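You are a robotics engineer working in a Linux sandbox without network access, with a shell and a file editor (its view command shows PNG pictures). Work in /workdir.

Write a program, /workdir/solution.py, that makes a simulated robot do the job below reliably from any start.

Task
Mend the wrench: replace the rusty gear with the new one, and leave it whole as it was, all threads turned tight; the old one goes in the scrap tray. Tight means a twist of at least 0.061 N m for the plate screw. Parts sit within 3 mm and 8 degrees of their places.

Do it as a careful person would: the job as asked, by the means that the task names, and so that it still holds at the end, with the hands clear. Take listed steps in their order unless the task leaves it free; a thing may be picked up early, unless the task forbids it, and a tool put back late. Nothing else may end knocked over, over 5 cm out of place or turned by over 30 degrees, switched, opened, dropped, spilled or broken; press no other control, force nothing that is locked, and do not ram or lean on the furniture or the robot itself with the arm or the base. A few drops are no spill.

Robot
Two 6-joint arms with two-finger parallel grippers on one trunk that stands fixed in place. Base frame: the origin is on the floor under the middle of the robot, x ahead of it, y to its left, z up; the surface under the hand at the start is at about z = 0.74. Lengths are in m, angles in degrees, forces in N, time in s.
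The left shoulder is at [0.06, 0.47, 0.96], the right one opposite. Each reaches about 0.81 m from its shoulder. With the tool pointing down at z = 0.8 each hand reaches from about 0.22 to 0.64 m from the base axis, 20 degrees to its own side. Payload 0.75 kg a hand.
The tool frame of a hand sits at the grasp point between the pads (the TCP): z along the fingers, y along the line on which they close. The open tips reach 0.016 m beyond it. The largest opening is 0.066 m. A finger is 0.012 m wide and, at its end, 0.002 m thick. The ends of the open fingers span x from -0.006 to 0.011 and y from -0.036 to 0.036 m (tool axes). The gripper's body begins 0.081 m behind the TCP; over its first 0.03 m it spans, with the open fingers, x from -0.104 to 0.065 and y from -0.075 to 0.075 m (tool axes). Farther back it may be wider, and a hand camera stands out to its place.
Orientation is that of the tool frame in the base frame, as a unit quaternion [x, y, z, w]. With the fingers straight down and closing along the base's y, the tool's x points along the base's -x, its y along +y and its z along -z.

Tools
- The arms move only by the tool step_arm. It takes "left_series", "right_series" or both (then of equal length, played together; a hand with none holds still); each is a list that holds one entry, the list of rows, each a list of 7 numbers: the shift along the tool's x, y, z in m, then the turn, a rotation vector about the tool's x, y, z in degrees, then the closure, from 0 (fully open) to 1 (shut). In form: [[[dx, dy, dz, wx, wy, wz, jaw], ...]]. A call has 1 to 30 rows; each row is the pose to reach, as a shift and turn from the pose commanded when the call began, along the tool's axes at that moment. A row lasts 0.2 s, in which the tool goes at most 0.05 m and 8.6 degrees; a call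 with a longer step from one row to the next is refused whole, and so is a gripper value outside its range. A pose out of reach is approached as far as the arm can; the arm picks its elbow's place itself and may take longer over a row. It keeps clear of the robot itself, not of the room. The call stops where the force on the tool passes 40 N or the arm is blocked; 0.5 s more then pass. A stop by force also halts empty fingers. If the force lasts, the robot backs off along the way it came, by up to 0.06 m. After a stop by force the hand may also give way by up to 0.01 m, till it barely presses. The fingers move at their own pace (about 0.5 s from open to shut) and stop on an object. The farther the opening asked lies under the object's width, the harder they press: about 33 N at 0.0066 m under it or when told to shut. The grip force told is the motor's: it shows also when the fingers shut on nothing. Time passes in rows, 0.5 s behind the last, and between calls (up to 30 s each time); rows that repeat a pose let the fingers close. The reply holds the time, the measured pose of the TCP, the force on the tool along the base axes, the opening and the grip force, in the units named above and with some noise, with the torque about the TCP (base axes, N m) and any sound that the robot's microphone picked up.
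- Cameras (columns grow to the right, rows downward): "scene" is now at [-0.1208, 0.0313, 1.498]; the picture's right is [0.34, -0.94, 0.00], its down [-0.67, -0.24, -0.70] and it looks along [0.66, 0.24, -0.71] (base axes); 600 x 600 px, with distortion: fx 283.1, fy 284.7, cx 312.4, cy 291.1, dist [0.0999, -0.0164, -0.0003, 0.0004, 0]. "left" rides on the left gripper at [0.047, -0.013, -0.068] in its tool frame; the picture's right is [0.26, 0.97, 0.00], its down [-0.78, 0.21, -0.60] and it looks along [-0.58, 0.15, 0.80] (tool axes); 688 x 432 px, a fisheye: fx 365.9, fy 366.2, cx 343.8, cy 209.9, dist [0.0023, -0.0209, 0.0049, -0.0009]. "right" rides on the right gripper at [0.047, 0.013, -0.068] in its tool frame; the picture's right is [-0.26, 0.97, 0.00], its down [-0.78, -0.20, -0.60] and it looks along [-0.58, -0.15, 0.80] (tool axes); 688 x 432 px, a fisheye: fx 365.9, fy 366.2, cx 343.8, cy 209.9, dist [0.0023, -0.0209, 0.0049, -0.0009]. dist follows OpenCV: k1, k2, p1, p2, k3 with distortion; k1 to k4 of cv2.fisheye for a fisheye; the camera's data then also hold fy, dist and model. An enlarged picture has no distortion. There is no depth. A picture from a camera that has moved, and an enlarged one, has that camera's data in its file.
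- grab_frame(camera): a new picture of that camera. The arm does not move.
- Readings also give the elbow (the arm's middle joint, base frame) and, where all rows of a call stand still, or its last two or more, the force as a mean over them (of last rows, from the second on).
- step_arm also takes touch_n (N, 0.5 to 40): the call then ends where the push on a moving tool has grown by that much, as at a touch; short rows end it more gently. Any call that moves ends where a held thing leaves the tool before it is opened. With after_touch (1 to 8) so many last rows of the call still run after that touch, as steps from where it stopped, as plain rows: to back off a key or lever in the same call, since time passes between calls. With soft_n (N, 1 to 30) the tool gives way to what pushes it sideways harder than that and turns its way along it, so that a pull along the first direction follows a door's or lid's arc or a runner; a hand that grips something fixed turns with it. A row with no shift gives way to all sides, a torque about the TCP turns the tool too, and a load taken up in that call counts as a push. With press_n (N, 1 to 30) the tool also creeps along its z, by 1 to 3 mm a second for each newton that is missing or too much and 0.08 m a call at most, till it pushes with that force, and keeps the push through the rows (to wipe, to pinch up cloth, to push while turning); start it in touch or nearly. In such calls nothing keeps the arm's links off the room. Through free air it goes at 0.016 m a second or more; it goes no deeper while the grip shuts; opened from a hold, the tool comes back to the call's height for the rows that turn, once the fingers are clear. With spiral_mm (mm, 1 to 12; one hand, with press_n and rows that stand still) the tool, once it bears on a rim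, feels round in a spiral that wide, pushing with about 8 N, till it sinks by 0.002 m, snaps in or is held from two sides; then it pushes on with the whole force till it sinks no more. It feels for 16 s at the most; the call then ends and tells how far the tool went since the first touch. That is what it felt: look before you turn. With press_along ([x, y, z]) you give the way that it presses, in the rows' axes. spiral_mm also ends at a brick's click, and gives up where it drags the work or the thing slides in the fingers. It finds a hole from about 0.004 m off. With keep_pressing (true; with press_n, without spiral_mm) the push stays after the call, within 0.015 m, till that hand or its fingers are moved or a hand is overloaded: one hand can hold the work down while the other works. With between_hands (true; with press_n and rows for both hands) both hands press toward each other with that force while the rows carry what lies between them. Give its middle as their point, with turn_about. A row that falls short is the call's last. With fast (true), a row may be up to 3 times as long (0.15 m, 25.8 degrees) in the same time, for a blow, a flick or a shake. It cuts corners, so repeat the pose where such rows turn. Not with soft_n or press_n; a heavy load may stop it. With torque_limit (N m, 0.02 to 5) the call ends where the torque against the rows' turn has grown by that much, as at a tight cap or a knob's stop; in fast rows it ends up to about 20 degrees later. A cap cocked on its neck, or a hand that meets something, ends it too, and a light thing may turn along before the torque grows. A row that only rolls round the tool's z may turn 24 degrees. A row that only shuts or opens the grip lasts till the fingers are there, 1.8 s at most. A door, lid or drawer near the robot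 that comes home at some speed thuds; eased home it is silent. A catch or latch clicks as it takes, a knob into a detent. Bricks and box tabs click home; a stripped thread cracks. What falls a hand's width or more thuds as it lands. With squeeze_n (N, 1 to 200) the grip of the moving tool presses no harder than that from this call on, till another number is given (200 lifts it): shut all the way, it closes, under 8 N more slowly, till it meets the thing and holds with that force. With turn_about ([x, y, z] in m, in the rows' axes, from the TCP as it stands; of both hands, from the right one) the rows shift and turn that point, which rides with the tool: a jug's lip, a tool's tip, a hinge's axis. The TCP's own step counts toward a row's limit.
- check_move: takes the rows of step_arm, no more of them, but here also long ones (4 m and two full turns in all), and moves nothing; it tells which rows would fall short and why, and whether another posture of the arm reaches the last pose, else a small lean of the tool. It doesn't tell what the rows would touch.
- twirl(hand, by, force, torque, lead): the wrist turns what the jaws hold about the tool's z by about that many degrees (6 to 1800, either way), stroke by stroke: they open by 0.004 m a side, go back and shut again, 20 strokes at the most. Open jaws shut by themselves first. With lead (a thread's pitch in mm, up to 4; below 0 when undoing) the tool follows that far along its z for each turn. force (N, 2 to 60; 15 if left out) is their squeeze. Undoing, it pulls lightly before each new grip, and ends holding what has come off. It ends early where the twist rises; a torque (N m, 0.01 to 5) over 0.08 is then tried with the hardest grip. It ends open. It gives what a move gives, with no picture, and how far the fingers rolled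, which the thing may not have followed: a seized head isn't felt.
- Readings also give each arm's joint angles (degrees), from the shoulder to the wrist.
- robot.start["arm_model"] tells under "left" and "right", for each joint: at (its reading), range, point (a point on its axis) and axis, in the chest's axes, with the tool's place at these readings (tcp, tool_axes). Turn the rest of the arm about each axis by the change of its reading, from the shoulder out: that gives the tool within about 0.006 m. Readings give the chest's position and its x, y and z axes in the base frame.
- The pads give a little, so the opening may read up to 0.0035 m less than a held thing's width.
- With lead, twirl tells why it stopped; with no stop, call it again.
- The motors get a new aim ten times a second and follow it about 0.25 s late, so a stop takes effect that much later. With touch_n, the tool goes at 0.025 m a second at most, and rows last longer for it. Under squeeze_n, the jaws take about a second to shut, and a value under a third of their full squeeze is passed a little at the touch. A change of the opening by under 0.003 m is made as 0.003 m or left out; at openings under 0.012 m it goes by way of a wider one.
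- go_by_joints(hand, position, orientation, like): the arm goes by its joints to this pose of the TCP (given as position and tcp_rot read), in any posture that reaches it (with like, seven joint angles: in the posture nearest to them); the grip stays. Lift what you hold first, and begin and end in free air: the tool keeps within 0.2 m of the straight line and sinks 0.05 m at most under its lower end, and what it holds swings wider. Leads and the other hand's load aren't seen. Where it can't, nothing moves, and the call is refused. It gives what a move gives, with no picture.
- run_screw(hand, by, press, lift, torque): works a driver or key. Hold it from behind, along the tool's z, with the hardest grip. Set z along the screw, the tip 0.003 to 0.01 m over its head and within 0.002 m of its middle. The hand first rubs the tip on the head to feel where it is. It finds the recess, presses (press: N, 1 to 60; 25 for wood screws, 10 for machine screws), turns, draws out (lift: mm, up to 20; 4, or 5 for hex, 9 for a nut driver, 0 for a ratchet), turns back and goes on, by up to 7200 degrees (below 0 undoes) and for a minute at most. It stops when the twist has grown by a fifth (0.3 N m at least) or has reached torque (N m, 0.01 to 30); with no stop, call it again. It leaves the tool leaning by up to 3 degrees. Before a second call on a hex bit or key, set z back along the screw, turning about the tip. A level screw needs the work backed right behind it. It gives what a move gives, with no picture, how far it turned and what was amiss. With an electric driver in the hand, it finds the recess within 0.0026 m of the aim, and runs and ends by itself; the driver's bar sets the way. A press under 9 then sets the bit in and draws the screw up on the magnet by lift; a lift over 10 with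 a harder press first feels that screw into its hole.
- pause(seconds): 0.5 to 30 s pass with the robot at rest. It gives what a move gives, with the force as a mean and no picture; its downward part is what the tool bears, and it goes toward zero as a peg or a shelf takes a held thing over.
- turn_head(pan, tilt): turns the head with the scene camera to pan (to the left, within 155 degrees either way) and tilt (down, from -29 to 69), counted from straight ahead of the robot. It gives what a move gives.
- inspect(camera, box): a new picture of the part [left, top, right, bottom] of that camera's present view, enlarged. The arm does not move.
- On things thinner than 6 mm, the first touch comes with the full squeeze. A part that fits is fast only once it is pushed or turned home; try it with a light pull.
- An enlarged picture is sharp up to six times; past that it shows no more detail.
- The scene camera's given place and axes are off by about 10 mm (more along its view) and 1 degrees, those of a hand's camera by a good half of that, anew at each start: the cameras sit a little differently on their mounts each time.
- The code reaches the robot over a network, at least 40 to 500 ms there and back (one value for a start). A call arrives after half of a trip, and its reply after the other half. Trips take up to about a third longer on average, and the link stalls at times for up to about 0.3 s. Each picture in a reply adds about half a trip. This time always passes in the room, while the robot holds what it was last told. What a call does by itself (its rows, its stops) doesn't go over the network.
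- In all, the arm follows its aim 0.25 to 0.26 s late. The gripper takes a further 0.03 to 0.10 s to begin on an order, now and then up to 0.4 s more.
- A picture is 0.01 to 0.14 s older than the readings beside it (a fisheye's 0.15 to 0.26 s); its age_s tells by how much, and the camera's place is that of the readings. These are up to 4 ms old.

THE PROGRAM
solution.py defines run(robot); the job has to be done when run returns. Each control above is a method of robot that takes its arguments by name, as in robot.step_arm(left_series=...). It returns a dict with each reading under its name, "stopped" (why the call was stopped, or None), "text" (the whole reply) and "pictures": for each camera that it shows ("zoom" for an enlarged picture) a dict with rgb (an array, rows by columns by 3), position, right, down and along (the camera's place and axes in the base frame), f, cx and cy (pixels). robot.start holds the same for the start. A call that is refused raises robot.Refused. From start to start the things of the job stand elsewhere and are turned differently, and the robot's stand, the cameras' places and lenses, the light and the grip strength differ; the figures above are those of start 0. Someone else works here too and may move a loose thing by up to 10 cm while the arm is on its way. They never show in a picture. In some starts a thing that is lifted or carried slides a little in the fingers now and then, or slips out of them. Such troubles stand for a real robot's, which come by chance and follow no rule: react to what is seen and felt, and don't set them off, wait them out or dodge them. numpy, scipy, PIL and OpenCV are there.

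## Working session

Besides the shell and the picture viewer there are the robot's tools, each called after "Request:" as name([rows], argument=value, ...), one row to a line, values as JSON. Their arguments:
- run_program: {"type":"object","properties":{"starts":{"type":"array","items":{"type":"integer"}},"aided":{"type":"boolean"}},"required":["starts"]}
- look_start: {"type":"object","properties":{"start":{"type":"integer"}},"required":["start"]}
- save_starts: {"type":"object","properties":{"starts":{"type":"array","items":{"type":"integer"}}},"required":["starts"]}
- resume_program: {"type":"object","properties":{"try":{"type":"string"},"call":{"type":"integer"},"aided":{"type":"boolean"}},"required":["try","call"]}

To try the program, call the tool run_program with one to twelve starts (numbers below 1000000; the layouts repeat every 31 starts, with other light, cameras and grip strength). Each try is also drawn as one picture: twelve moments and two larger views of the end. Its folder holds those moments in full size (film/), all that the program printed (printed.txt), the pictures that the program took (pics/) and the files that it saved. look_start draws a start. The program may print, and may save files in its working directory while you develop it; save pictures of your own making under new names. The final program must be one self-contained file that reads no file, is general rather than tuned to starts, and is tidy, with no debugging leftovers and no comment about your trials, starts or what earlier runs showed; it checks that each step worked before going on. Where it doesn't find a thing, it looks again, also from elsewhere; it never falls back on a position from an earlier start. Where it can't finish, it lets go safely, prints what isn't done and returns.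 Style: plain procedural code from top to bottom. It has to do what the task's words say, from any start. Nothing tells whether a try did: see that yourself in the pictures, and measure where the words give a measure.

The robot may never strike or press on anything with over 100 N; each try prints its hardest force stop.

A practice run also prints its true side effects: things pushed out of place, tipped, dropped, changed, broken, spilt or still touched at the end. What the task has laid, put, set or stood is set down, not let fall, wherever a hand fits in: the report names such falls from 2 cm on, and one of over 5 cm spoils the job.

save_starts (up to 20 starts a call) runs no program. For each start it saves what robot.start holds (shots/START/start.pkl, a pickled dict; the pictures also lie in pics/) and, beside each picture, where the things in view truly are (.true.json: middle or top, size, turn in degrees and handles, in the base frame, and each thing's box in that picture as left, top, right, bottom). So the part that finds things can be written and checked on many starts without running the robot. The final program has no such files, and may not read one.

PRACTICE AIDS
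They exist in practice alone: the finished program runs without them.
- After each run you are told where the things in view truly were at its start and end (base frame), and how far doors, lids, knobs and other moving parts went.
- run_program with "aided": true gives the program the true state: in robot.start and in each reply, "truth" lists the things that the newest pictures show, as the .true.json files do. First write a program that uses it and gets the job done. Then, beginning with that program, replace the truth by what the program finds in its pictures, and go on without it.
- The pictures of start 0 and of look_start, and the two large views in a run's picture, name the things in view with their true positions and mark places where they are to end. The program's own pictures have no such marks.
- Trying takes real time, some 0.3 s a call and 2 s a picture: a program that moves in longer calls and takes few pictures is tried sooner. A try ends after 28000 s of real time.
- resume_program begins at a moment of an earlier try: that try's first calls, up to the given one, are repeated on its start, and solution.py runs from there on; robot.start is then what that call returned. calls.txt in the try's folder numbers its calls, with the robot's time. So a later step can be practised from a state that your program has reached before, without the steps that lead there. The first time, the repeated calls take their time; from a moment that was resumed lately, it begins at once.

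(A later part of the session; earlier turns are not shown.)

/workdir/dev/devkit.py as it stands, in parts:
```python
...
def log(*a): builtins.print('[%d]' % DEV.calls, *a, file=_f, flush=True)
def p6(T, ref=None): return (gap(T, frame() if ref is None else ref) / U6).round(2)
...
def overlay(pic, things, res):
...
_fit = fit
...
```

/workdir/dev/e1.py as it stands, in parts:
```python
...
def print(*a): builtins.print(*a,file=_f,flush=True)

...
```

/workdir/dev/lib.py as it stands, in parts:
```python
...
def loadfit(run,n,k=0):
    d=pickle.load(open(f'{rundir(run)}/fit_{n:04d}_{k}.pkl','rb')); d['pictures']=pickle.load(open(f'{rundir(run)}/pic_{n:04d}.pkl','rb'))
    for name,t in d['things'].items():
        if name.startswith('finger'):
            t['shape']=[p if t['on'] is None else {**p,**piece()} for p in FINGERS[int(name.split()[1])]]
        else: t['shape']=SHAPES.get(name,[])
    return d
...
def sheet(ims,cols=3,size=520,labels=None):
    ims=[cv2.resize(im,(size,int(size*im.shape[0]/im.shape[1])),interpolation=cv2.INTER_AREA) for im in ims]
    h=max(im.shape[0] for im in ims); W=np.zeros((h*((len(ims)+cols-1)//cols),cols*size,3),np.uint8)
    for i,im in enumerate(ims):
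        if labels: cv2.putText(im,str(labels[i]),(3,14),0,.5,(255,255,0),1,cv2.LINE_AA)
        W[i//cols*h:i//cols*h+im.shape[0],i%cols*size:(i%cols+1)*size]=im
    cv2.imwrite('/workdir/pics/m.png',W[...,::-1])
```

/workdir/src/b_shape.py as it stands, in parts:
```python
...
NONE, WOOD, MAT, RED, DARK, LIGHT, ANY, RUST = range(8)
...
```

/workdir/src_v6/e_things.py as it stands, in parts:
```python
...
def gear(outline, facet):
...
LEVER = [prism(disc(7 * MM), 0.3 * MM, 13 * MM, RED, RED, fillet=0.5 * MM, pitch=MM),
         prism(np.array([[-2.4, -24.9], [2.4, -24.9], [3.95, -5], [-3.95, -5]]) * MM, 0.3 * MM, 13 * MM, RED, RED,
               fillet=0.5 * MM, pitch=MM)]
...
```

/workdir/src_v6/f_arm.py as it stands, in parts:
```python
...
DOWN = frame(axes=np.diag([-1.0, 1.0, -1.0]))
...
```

```bash
cd /workdir; for r in runs/03[012]*; do echo $r $(grep -a -A1 ">> patches new gear" $r/log.txt | sed -n 2p | cut -c1-140) "|" $(grep -a "identify new gear True" $r/log.txt | head -1 | sed -E 's/.*\] \[([^]]*)\] [0-9]+%.*/\1/' | awk '{print $1,$2}') "| tray" $(grep -a -A1 ">> patches tray" $r/log.txt | sed -n 2p | cut -c17-60) $(grep -a "identify tray True" $r/log.txt | head -1 | sed -E 's/.*\] \[([^]]*)\] [0-9]+%.*/\1/' | awk '{print $1,$2}'); done; ls shots | wc -l; grep -a -h " on hand " runs/03[02]*/log.txt | awk '{$1=""; print}' | cut -c1-80 | sort | awk 'NR%3==0' | head -50
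```

```text
runs/030_start0 [5] << patches [array([-80.82, 137.5 , 143.97]), array([ 169.79, -177.25, 178.67]), array([170. , -21.25, 180. ])] | | tray array([ 72.5, 213.5, 180. ])]
runs/030_start1 [5] << patches [array([ -1.26, -158.69, 178.49]), array([ 87.41, -31.25, 6.01]), array([119.15, -27.7 , 63.43])] | 93.09 -30.06 | tray array([ 73.25, 213.5 , 180. ])] 75.07 215.17
runs/030_start2 [5] << patches [array([-91.75, -4.75, 90. ]), array([182.75, 149. , 0. ])] | | tray array([ 71.75, 213.5 , 180. ])] 74.96 215.18
runs/030_start3 [5] << patches [array([-90.63, -45.63, 135. ]), array([186.5 , 58.25, 180. ])] | -91.01 -46.04 | tray array([ 73.25, 212.75, 0. ])] 75.1 215.13
runs/030_start4 [5] << patches [array([186.5 , 10.25, 180. ]), array([80.73, 15.26, 14.74]), array([115.1 , 20.45, 108.43]), array([ 169.46, -219.27, | | tray array([ 72.5 , 212.75, 180. ])]
runs/030_start5 [5] << patches [array([-21.2 , 132.92, 92.86])] | -26.98 134.02 | tray array([ 73.25, 212.75, 180. ])] 75.2 215.26
runs/031_start0 [5] << patches [array([-76.63, 133.17, 102.8 ]), array([ 170. , -172.75, 180. ]), array([170. , -18.25, 180. ])] | -44.81 140.58 | tray array([ 72.5, 213.5, 180. ])]
runs/031_start4 [5] << patches [array([186.5, 9.5, 180. ]), array([80.73, 15.26, 14.74]), array([114.88, 20.38, 108.43]), array([ 169.25, -220.75, 180. | 87.04 16.98 | tray array([ 72.5 , 212.75, 180. ])]
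runs/031_start7 [5] << patches [array([43.98, 81.92, 20.85]), array([ 77.75, 90.5 , 116.57]), array([185.75, 140.75, 180. ])] | 52.12 84.89 | tray array([ 71.75, 213.5 , 180. ])]
runs/031_start8 [5] << patches [array([ -2.04, -158.56, 179.43]), array([-87.85, -12.7 , 63.43]), array([ 172.25, -172. , 180. ]), array([171.5 , 14. | -87.97 -11.02 | tray array([ 68.75, 212.75, 180. ])]
runs/032_start35 [5] << patches [array([186.5 , 11.75, 180. ]), array([ 82.25, 16.25, 180. ]), array([115.92, 20.22, 108.43])] | 87.15 16.93 | tray array([ 72.5, 213.5, 180. ])] 75.25 215.24
runs/032_start37 [5] << patches [array([ 72.17, -24.66, 12.53]), array([106.25, -21.25, 90. ])] | 78. -23.05 | tray array([ 71.75, 213.5 , 180. ])] 75.14 215.18
runs/032_start39 [5] << patches [array([ -2.88, -158.55, 179.36]), array([-88.15, -12.55, 63.43]), array([ 172.8 , -163.02, 177.55]), array([172.46, -12. | -88.05 -11. | tray array([ 69.37, 212.84, 178.73])] 75.19 215.2
runs/032_start40 [5] << patches [array([ -2.49, -158.39, 2.78]), array([ 172.62, -166.01, 179.39]), array([-84.25, 70.25, 90. ]), array([172.25, -7. | -87.45 69.69 | tray array([ 73.25, 212.75, 180. ])] 75.38 215.27
20
 lever on hand [ -0.93 0.11 -19.47 0.28 0.1 -90.18] sd [0.38 0.15 0.4 0.38 1.3 0
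 lever on hand [ -1.6 0.43 -19.08 1.36 -1.19 -89.04] sd [0.3 0.14 0.33 0.38 1.31
 lever on hand [ -1.88 0.07 -18.71 -0.64 -0.14 -89.88] sd [0.45 0.13 0.51 0.37 1
 lever on hand [ -2.26 0.18 -17.51 0.18 -0.46 -89.9 ] sd [0.4 0.13 0.42 0.37 1.4
 lever on hand [ -3.06 -0.49 -15.78 -1.75 0.03 -89.47] sd [0.39 0.15 0.39 0.37 1
 new gear on hand [ -2.44 -0.01 -50.4 0.11 0.12 90.07] sd [0.13 0.13 0.17 0.15 0
 new gear on hand [ -2.94 -0.12 -52.19 -0.01 0.3 89.77] sd [0.13 0.13 0.17 0.15 
 new gear on hand [ 6.5 0.38 -54.06 -10.39 -11.08 89.7 ] sd [0.12 0.13 0.2 0.12 
 plate on hand [ -2.5 0.09 -20.07 0.2 -0.04 90.09] sd [0.06 0.06 0.23 0.33 0.25 
 plate on hand [ -2.98 -0.05 -21.27 -0.23 0.07 89.8 ] sd [0.06 0.05 0.13 0.25 0.
 plate on hand [ -3.41 0. -20.43 2.19 2.6 90.49] sd [0.06 0.06 0.13 0.25 0.19 0.
 plate on hand [ -3.57 0.08 -20.4 0.36 -0.13 89.72] sd [0.05 0.05 0.18 0.32 0.22
 plate on hand [ -3.91 -0.02 -21.01 0.1 0.37 89.44] sd [0.04 0.05 0.11 0.23 0.13
 rusty gear on hand [ -2.69 0.15 -51.63 -0.2 -0.33 89.76] sd [1.26 0.31 0.34 0.3
 rusty gear on hand [ -3.23 0.19 -53.89 0.03 -0.79 89.94] sd [1.58 0.32 0.63 0.3
 rusty gear on hand [ -3.75 0.19 -54.94 -0.86 -1.05 89.93] sd [1.53 0.33 0.61 0.
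 rusty gear on hand [ -5.76 0.11 -53.41 2.23 1.18 89.49] sd [4.85 0.47 1.08 0.57
```

```bash
cd /workdir; s=2; n=$(grep -a -n -E "left hand\): the held" runs/030_start$s/log.txt | head -1 | cut -d: -f1); sed -n "$((n-9)),$((n+4))p" runs/030_start$s/log.txt | sed -E 's/lag \[[^]]*\]//; s/ T \[[^]]*\]//' | cut -c1-170;  grep -a -n -E "left hand\): the held" runs/030_start2/log.txt | cut -c1-80 | tail -3; python3 - <<'E'
import json,glob
for s in range(20):
    f=glob.glob(f'/workdir/shots/{s}/pics/*scene*.true.json')[0]; T=json.load(open(f)); T=T['things'] if isinstance(T,dict) else T
    b=[t for t in T if t['name']=='blue work board'][0]; x0=b['centre'][0]-.035
    print(s,round(x0,3),[(t['name'][:6],round((t['centre'][0]-x0)*1e3),round((t['centre'][1]-.088)*1e3)) for t in T if 'centre' in t and any(k in t['name'] for k in ('hex','leaflet','tray')) or t['name']=='gear'])
E
```

```text
[321] steer miss [-1.3  0.3 -5.9] t 545.2 tool [ -13.09  -51.27   55.6    -0.19    0.06 -135.3 ]  F [-7.63, 8.43, 6.51] w 0.0157 0.3
[322] steer miss [-1.3  0.4 -5.9] t 546.5 tool [ -13.09  -51.37   55.57   -0.2     0.05 -135.3 ]  F [-4.03, 4.99, 7.56] w 0.0157 0.1
[323] steer miss [-1.2  0.6 -5.7] t 547.8 tool [ -13.16  -51.56   55.38   -0.06    0.14 -135.7 ]  F [-4.07, 5.14, 9.49] w 0.0159 0.1
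[323] << stroke (False, None)
[323] >> stroke near screw -255 
[324] roll t 549.1 tool [ -13.04  -51.69   55.38   -0.01    0.25 -135.6 ]  F [-8.6, 8.9, 10.8] w 0.0156 0.1
[324] << stroke (False, None)
[324] >> stroke near screw -255 
[325] roll t 550.4 tool [ -14.03  -50.37   48.2     0.33    0.53 -135.6 ]  F [-1.6, 2.8, 7.5] w 0.0155 0.1
[326] step_arm STOP stopped in row 13 (left hand): the held thing left the tool; the commanded pose is now the measured one []
[326] roll t 554.3 tool [-19.11 -57.08  48.2   -0.04   0.49 117.7 ]  F [7.0, -6.6, 1.5] w 0.0 26.0
[327] set_jaws t 555.4 tool [-24.25 -62.14  48.33  -0.45   0.74 117.3 ]  F [1.33, -4.07, 0.62] w 0.0159 0.2
[327] << stroke (False, 'stopped in row 13 (left hand): the held thing left the tool; the commanded pose is now the measured one')
[327] >> stroke near screw -255 
404:[326] step_arm STOP stopped in row 13 (left hand): the held thing left the t
407:[327] << stroke (False, 'stopped in row 13 (left hand): the held thing left 
683:[552] step_arm STOP stopped in row 3 (left hand): the held thing left the to
0 0.415 [('gear', -82, 135), ('yellow', 55, -365), ('scrap ', 75, 215)]
1 0.365 [('gear', 93, -30), ('scrap ', 75, 215), ('yellow', 55, -365), ('wrench', 375, 50)]
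2 0.465 [('gear', -97, -4), ('yellow', 55, -365), ('scrap ', 75, 215)]
3 0.415 [('gear', -91, -46), ('yellow', 55, -365), ('scrap ', 75, 215), ('wrench', 332, -109)]
4 0.465 [('gear', 87, 17), ('yellow', 55, -365), ('scrap ', 75, 215)]
5 0.415 [('gear', -27, 134), ('yellow', 55, -365), ('scrap ', 75, 215)]
6 0.465 [('gear', 78, -23), ('scrap ', 75, 215), ('yellow', 55, -365)]
7 0.465 [('gear', 52, 85), ('yellow', 55, -365), ('scrap ', 75, 215)]
8 0.365 [('gear', -88, -11), ('yellow', 55, -365), ('scrap ', 75, 215)]
9 0.415 [('gear', -88, 72), ('yellow', 55, -365), ('scrap ', 75, 215)]
10 0.465 [('gear', 86, -17), ('scrap ', 75, 215), ('yellow', 55, -365)]
11 0.415 [('gear', -86, 53), ('scrap ', 75, 215), ('yellow', 55, -365)]
12 0.415 [('gear', 91, 7), ('yellow', 55, -365), ('scrap ', 75, 215), ('wrench', 322, -75)]
13 0.465 [('gear', -78, 59), ('scrap ', 75, 215), ('yellow', 55, -365)]
14 0.415 [('gear', -92, 55), ('yellow', 55, -365), ('scrap ', 64, 189), ('wrench', 356, -76)]
15 0.415 [('gear', 90, -40), ('scrap ', 75, 215), ('yellow', 55, -365)]
16 0.415 [('gear', -108, -6), ('scrap ', 75, 215), ('yellow', 55, -365)]
17 0.415 [('gear', -70, 138), ('yellow', 55, -365), ('scrap ', 75, 215), ('wrench', 330, -71)]
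18 0.415 [('gear', -42, 87), ('yellow', 55, -365), ('scrap ', 75, 215)]
19 0.415 [('gear', -108, -40), ('yellow', 55, -365), ('scrap ', 75, 215)]
```

View /workdir/runs/032_start40/film.png

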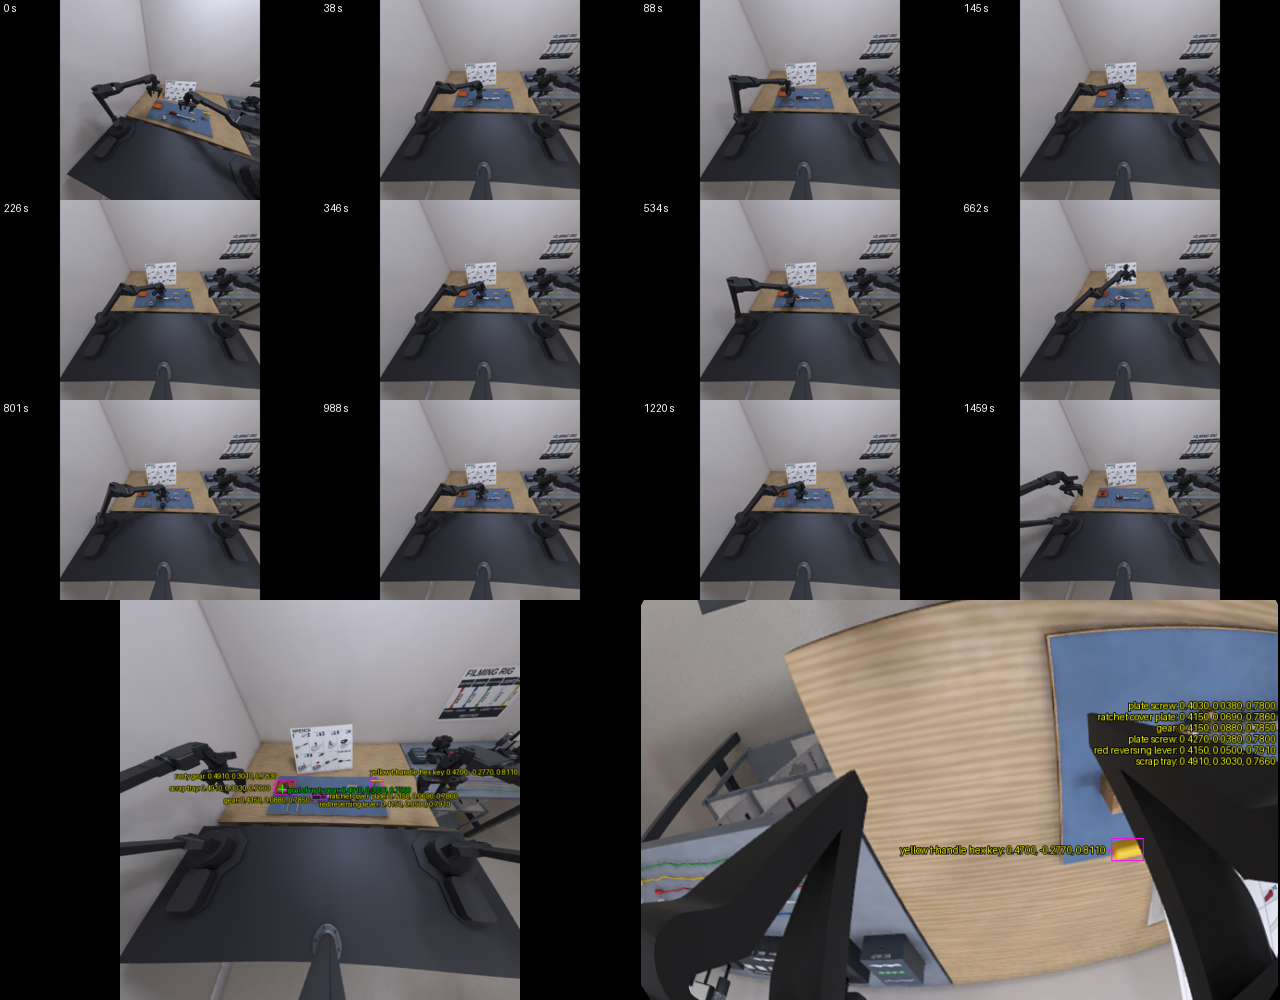

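```bash
cd /workdir; sed -n "676,686p" runs/030_start2/log.txt | sed -E 's/lag \[[^]]*\]//; s/ T \[[^]]*\]//' | cut -c1-150; echo; grep -a -n -E "truth|new gear|LANDED" runs/031_start0/log.txt | cut -c1-230 | head -20; n=$(grep -a -n ">> find new gear" runs/031_start0/log.txt | head -1 | cut -d: -f1);  sed -n "$((n-3)),$((n+10))p" runs/031_start0/log.txt | sed -E 's/lag \[[^]]*\]//; s/ T \[[^]]*\]//' | cut -c1-150
```

```text
[546] steer miss [ 0.7 -0.7  1.2] t 926.5 tool [ -0.3   -2.15  58.84   1.02   0.37 -88.  ]  F [-9.51, 9.3, 1.63] w 0.032 0.0
[547] steer miss [-0.2  0.5  3.5] t 927.9 tool [  0.47  -3.31  56.48   0.59   0.01 -88.  ]  F [3.66, -3.0, 0.61] w 0.032 0.0
[548] set_jaws t 929.0 tool [  0.27  -3.49  57.48   0.58   0.01 -88.  ]  F [1.59, -0.86, 0.54] w 0.0186 32.7
[548] >> draw_off rusty gear False 
[549] steer miss [ 0.3 -0.3 19.4] t 930.3 tool [  0.04  -3.32  60.09   0.67   0.1  -88.  ]  F [6.37, -5.85, -6.82] w 0.0186 33.1
[550] steer miss [ 1.  -1.  15.5] t 931.6 tool [ -0.46  -2.72  64.01   0.81   0.34 -88.1 ]  F [3.22, -3.13, -9.14] w 0.0186 32.8
[551] steer miss [-0.   0.2  6.5] t 932.9 tool [  0.23  -3.5   72.96   0.4   -0.08 -88.  ]  F [11.54, -10.45, -7.57] w 0.0186 33.1
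[552] step_arm STOP stopped in row 3 (left hand): the held thing left the tool; the commanded pose is now the measured one []
[552] >> take rusty gear 
[552] >> find rusty gear 
[553] glide miss [1.7 0.1 5.9] t 938.4 tool [-15.72  -1.    99.07  -0.03   0.2    0.1 ]  F [11.4, -10.9, -3.0] w 0.066 0.0

3:[5] >> patches new gear  
26:[27]    truth gear (-82 135 0) y-123 t0; plate (-0 -18 28) y0 t0; plate screw (-12 -50 20) y0 t0; plate screw (12 -50 20) y0 t0; lever (-0 -38 32) y0 t0; rusty gear (-0 0 6) y0 t0; wrench body (-0 -119 0) y0 t0; scrap tray (75 
72:[67] LANDED lever (-70, -80) 200 -> [-73. -92.   0.] tilt 0 yaw -93.0
100:[88] LANDED lever (-70, -60) 9 -> [-66. -51.   0.] tilt 0 yaw -85.0
129:[110] LANDED lever (-25, -35) 205 -> [-102.  -39.   -4.] tilt 90 yaw -110.0
141:[128] >> take new gear 
142:[128] >> find new gear 
146:[132] identify new gear True 12 guesses 0.1s [ 8  9  7 10] [92. 47. 46. 22.] [-44.81 140.58   0.     0.     0.    56.59] 96%/163
149:[137] fit 0.1s cam [-0.43 -0.16  0.08  0.05 -0.03 -0.08] board 92%/287 new gear 88%/355
150:[137]      new gear on None [-44.72 140.58   0.     0.     0.    56.59] sd [0.14 0.09 0.   0.   0.   0.17]
160:[146] >> draw_off new gear True 
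166:[151] SLIP new gear (0, 100) 55
168:[153] LANDED new gear (0, 100) 55 -> [-57. 155. -17.] tilt 106 yaw -63.0
[127] fit 0.0s cam [-0.13 -0.11  0.23 -0.   -0.    0.06] board 78%/192 body 92%/39 pawl 81%/32 plate 86%/88 rusty gear 5%/1 near screw 76%/42 far scre
[127]      body on None [-0.15  0.14  0.    0.    0.    0.39] sd [0.3  0.34 0.   0.   0.   0.21]
[128] >> take new gear 
[128] >> find new gear 
[129] glide miss [-0.4 -0.3 -4.9] t 178.8 tool [-91.51 133.56 109.89  -0.46  -0.96  -0.  ]  F [5.3, -5.3, -2.6] w 0.0658 0.0
[132] fit 0.1s cam [-0.07 -0.04 -0.24 -0.   -0.08 -0.07] board 94%/450 body 80%/20 plate 38%/21 near screw 45%/12
[132]      body on None [0.04 0.4  0.   0.   0.   0.4 ] sd [0.38 0.56 0.   0.   0.   0.24]
[132] identify new gear True 12 guesses 0.1s [ 8  9  7 10] [92. 47. 46. 22.] [-44.81 140.58   0.     0.     0.    56.59] 96%/163
[133] glide miss [ 0.8 -1.6  0.8] t 183.0 tool [-43.1  140.49  85.18   0.3    0.14 -33.7 ]  F [-7.2, 5.0, 0.9] w 0.0319 0.0
[134] glide miss [-1.2 -0.1 -0.1] t 184.3 tool [-41.19 139.07  81.52   0.01  -0.22 -33.6 ]  F [-6.3, 4.0, 1.1] w 0.0319 0.1
[137] fit 0.1s cam [-0.43 -0.16  0.08  0.05 -0.03 -0.08] board 92%/287 new gear 88%/355
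[137]      new gear on None [-44.72 140.58   0.     0.     0.    56.59] sd [0.14 0.09 0.   0.   0.   0.17]
[138] steer miss [ -3.5   2.  -18.2] t 187.5 tool [-38.89 137.04  72.19  -0.24  -0.64 -33.7 ]  F [0.18, -0.14, 2.74] w 0.0319 0.0
[139] steer miss [-1.3  0.3 -9.7] t 188.8 tool [-40.96 138.55  63.74   0.22  -0.02 -33.7 ]  F [0.58, -0.9, 3.34] w 0.0319 0.1
```

```bash
cd /workdir; python3 - <<'E'
import re,glob,numpy as np
M=[];S={}
for f in glob.glob('runs/03[012]*/log.txt'):
    L=open(f,errors='ignore').read().split('\n')
    for i,l in enumerate(L):
        m=re.search(r'glide miss \[(.*?)\].* w (\S+) (\S+)',l)
        if m: M.append([*map(float,m[1].split()),float(m[3])>10])
        m=re.match(r'\[\d+\] +(.*) on hand',l)
        if m:
            for k in L[i-4:i]:
                q=re.search(m[1]+r' (\d+)%/(\d+)',k)
                if q and ' fit ' in k: last=q
            S.setdefault(m[1],[]).append(last[1]+'/'+last[2])
M=np.array(M)
for h in (0,1):
    A=M[M[:,3]==h]; print(h,len(A),'z',np.percentile(A[:,2],[0,1,10,50,90,99,100]).round(1),'xy',np.percentile(np.hypot(A[:,0],A[:,1]),[50,90,99,100]).round(1))
for k,v in S.items(): print(k,*v)
E
```

```text
0 659 z [-1.264e+02 -8.690e+01 -4.600e+00 -1.000e-01  3.200e+00  7.600e+00
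  1.110e+01] xy [  1.9   4.7  47.1 188.1]
1 193 z [-19.6  -8.5  -3.1   0.6   5.    8.8  10.1] xy [ 1.8  4.2  8.7 15.6]
lever 74/127 48/131 48/134 72/130 73/137 72/130 76/125 63/133 69/142 71/121 71/129 73/124 77/136 74/132 75/135
plate 82/358 86/365 86/392 85/395 87/355 76/355 68/356 83/355 94/219 95/221 89/212 97/212 94/209 94/209 81/386 83/383
rusty gear 31/116 31/121 23/120 23/121 23/121 22/131 59/76 64/77 47/80 46/78 21/128 23/130
new gear 87/319 91/339 93/321 84/317 92/328 89/323 85/324 88/323 87/320
```

```bash
cd /workdir; cat > dev/t60.py <<'E'
exec(open('/workdir/dev/lib.py').read())
import re
ims=[];L=[]
for f in sorted(glob.glob('runs/03[02]*/log.txt')):
    lines=open(f,errors='ignore').read().split('\n'); done=set()
    for i,l in enumerate(lines):
        m=re.match(r'\[(\d+)\] +(rusty gear|lever) on (hand|body)',l)
        if not m: continue
        if m[2]=='lever' and not any('lever 48%' in k for k in lines[i-3:i]): continue
        if (m[2],m[3]) in done: continue
        done.add((m[2],m[3]))
        d=loadfit(f.split('/')[1],int(m[1])); n=m[2]; out=[]
        for sh in ([gear(RUST,NONE),gear(NONE,ANY),gear(ANY,NONE),gear(ANY,ANY)] if n!='lever' else [LEVER]):
            d['things'][n]['shape']=sh; r=_fit(d['pictures'],d['things']); P=r[n]['pose']
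            out.append('%d/%d %s'%(100*r[n]['share'],r[n]['shown'],p6(DOWN@P if m[3]=='hand' else P)[[0,2,3]].round(1)))
        print(f[5:16],m[1],m[3],*out)
        if m[3]=='hand': ims.append(overlay(d['pictures'][-1],d['things'],r)); L.append(f[5:16])
sheet(ims,4,330,L)
E
python3 dev/t60.py
```

```text
030_start1/ 325 body 28/90 [-0.1  6.   0. ] 70/357 [-0.  6.  0.] 84/93 [-0.  6.  0.] 71/413 [-0.  6.  0.]
030_start1/ 351 hand 37/132 [ -2.3 -51.2   0.2] 77/319 [ -2.4 -50.4  -0. ] 90/125 [ -1.6 -51.2  -0.2] 78/400 [ -2.2 -50.7  -0.1]
030_start2/ 542 body 44/87 [0.7 6.  0. ] 56/349 [0.7 6.  0. ] 80/88 [0.7 6.  0. ] 61/401 [0.7 6.  0. ]
030_start3/ 352 body 32/92 [-0.3  6.   0. ] 54/354 [-0.3  6.   0. ] 74/95 [-0.3  6.   0. ] 56/411 [-0.3  6.   0. ]
030_start3/ 372 hand 28/134 [ -2.7 -54.    0.3] 71/326 [ -3.  -52.8  -0.1] 79/131 [ -2.4 -53.8  -0.1] 72/419 [ -2.8 -53.2  -0.1]
030_start4/ 59 hand 48/131 [ -2.2 -18.4  -0.5]
030_start5/ 346 body 27/97 [-0.4  6.   0. ] 64/362 [-0.3  6.   0. ] 93/96 [-0.2  6.   0. ] 67/408 [-0.2  6.   0. ]
030_start5/ 366 hand 33/135 [ -3.4 -54.4   0.4] 77/333 [ -3.5 -53.6   0. ] 84/138 [ -2.9 -54.2  -0.1] 76/434 [ -3.2 -53.9  -0. ]
032_start35 348 body 27/87 [0.2 6.  0. ] 61/362 [0.2 6.  0. ] 82/88 [0.2 6.  0. ] 64/414 [0.2 6.  0. ]
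032_start35 370 hand 23/120 [ -3.2 -53.9   0. ] 77/325 [ -3.  -53.9  -0.1] 86/124 [ -2.4 -54.2  -0.5] 73/414 [ -2.9 -54.1  -0.2]
032_start37 377 body 26/93 [-0.2  6.   0. ] 66/350 [-0.3  6.   0. ] 76/94 [-0.3  6.   0. ] 66/414 [-0.3  6.   0. ]
032_start37 399 hand 21/128 [ -3.8 -54.9  -0.9] 74/327 [ -4.4 -54.4  -0.3] 86/128 [ -3.9 -55.1  -0.5] 72/420 [ -4.2 -54.8  -0.3]
032_start39 332 body 29/103 [0.4 6.  0. ] 72/361 [0.4 6.  0. ] 77/105 [0.4 6.  0. ] 72/427 [0.4 6.  0. ]
032_start39 356 hand 31/116 [ -2.7 -51.6  -0.2] 74/325 [ -2.9 -51.1  -0.1] 90/117 [ -2.1 -51.6  -0.8] 77/417 [ -2.5 -51.4  -0.4]
032_start40 369 body 33/103 [-0.2  6.   0. ] 59/348 [-0.2  6.   0. ] 77/105 [-0.2  6.   0. ] 62/420 [-0.2  6.   0. ]
032_start40 414 hand 23/121 [ -3.5 -54.8  -0. ] 75/324 [ -3.5 -54.4  -0.1] 81/123 [ -3.1 -55.   -0.3] 77/418 [ -3.3 -54.7  -0.1]
```

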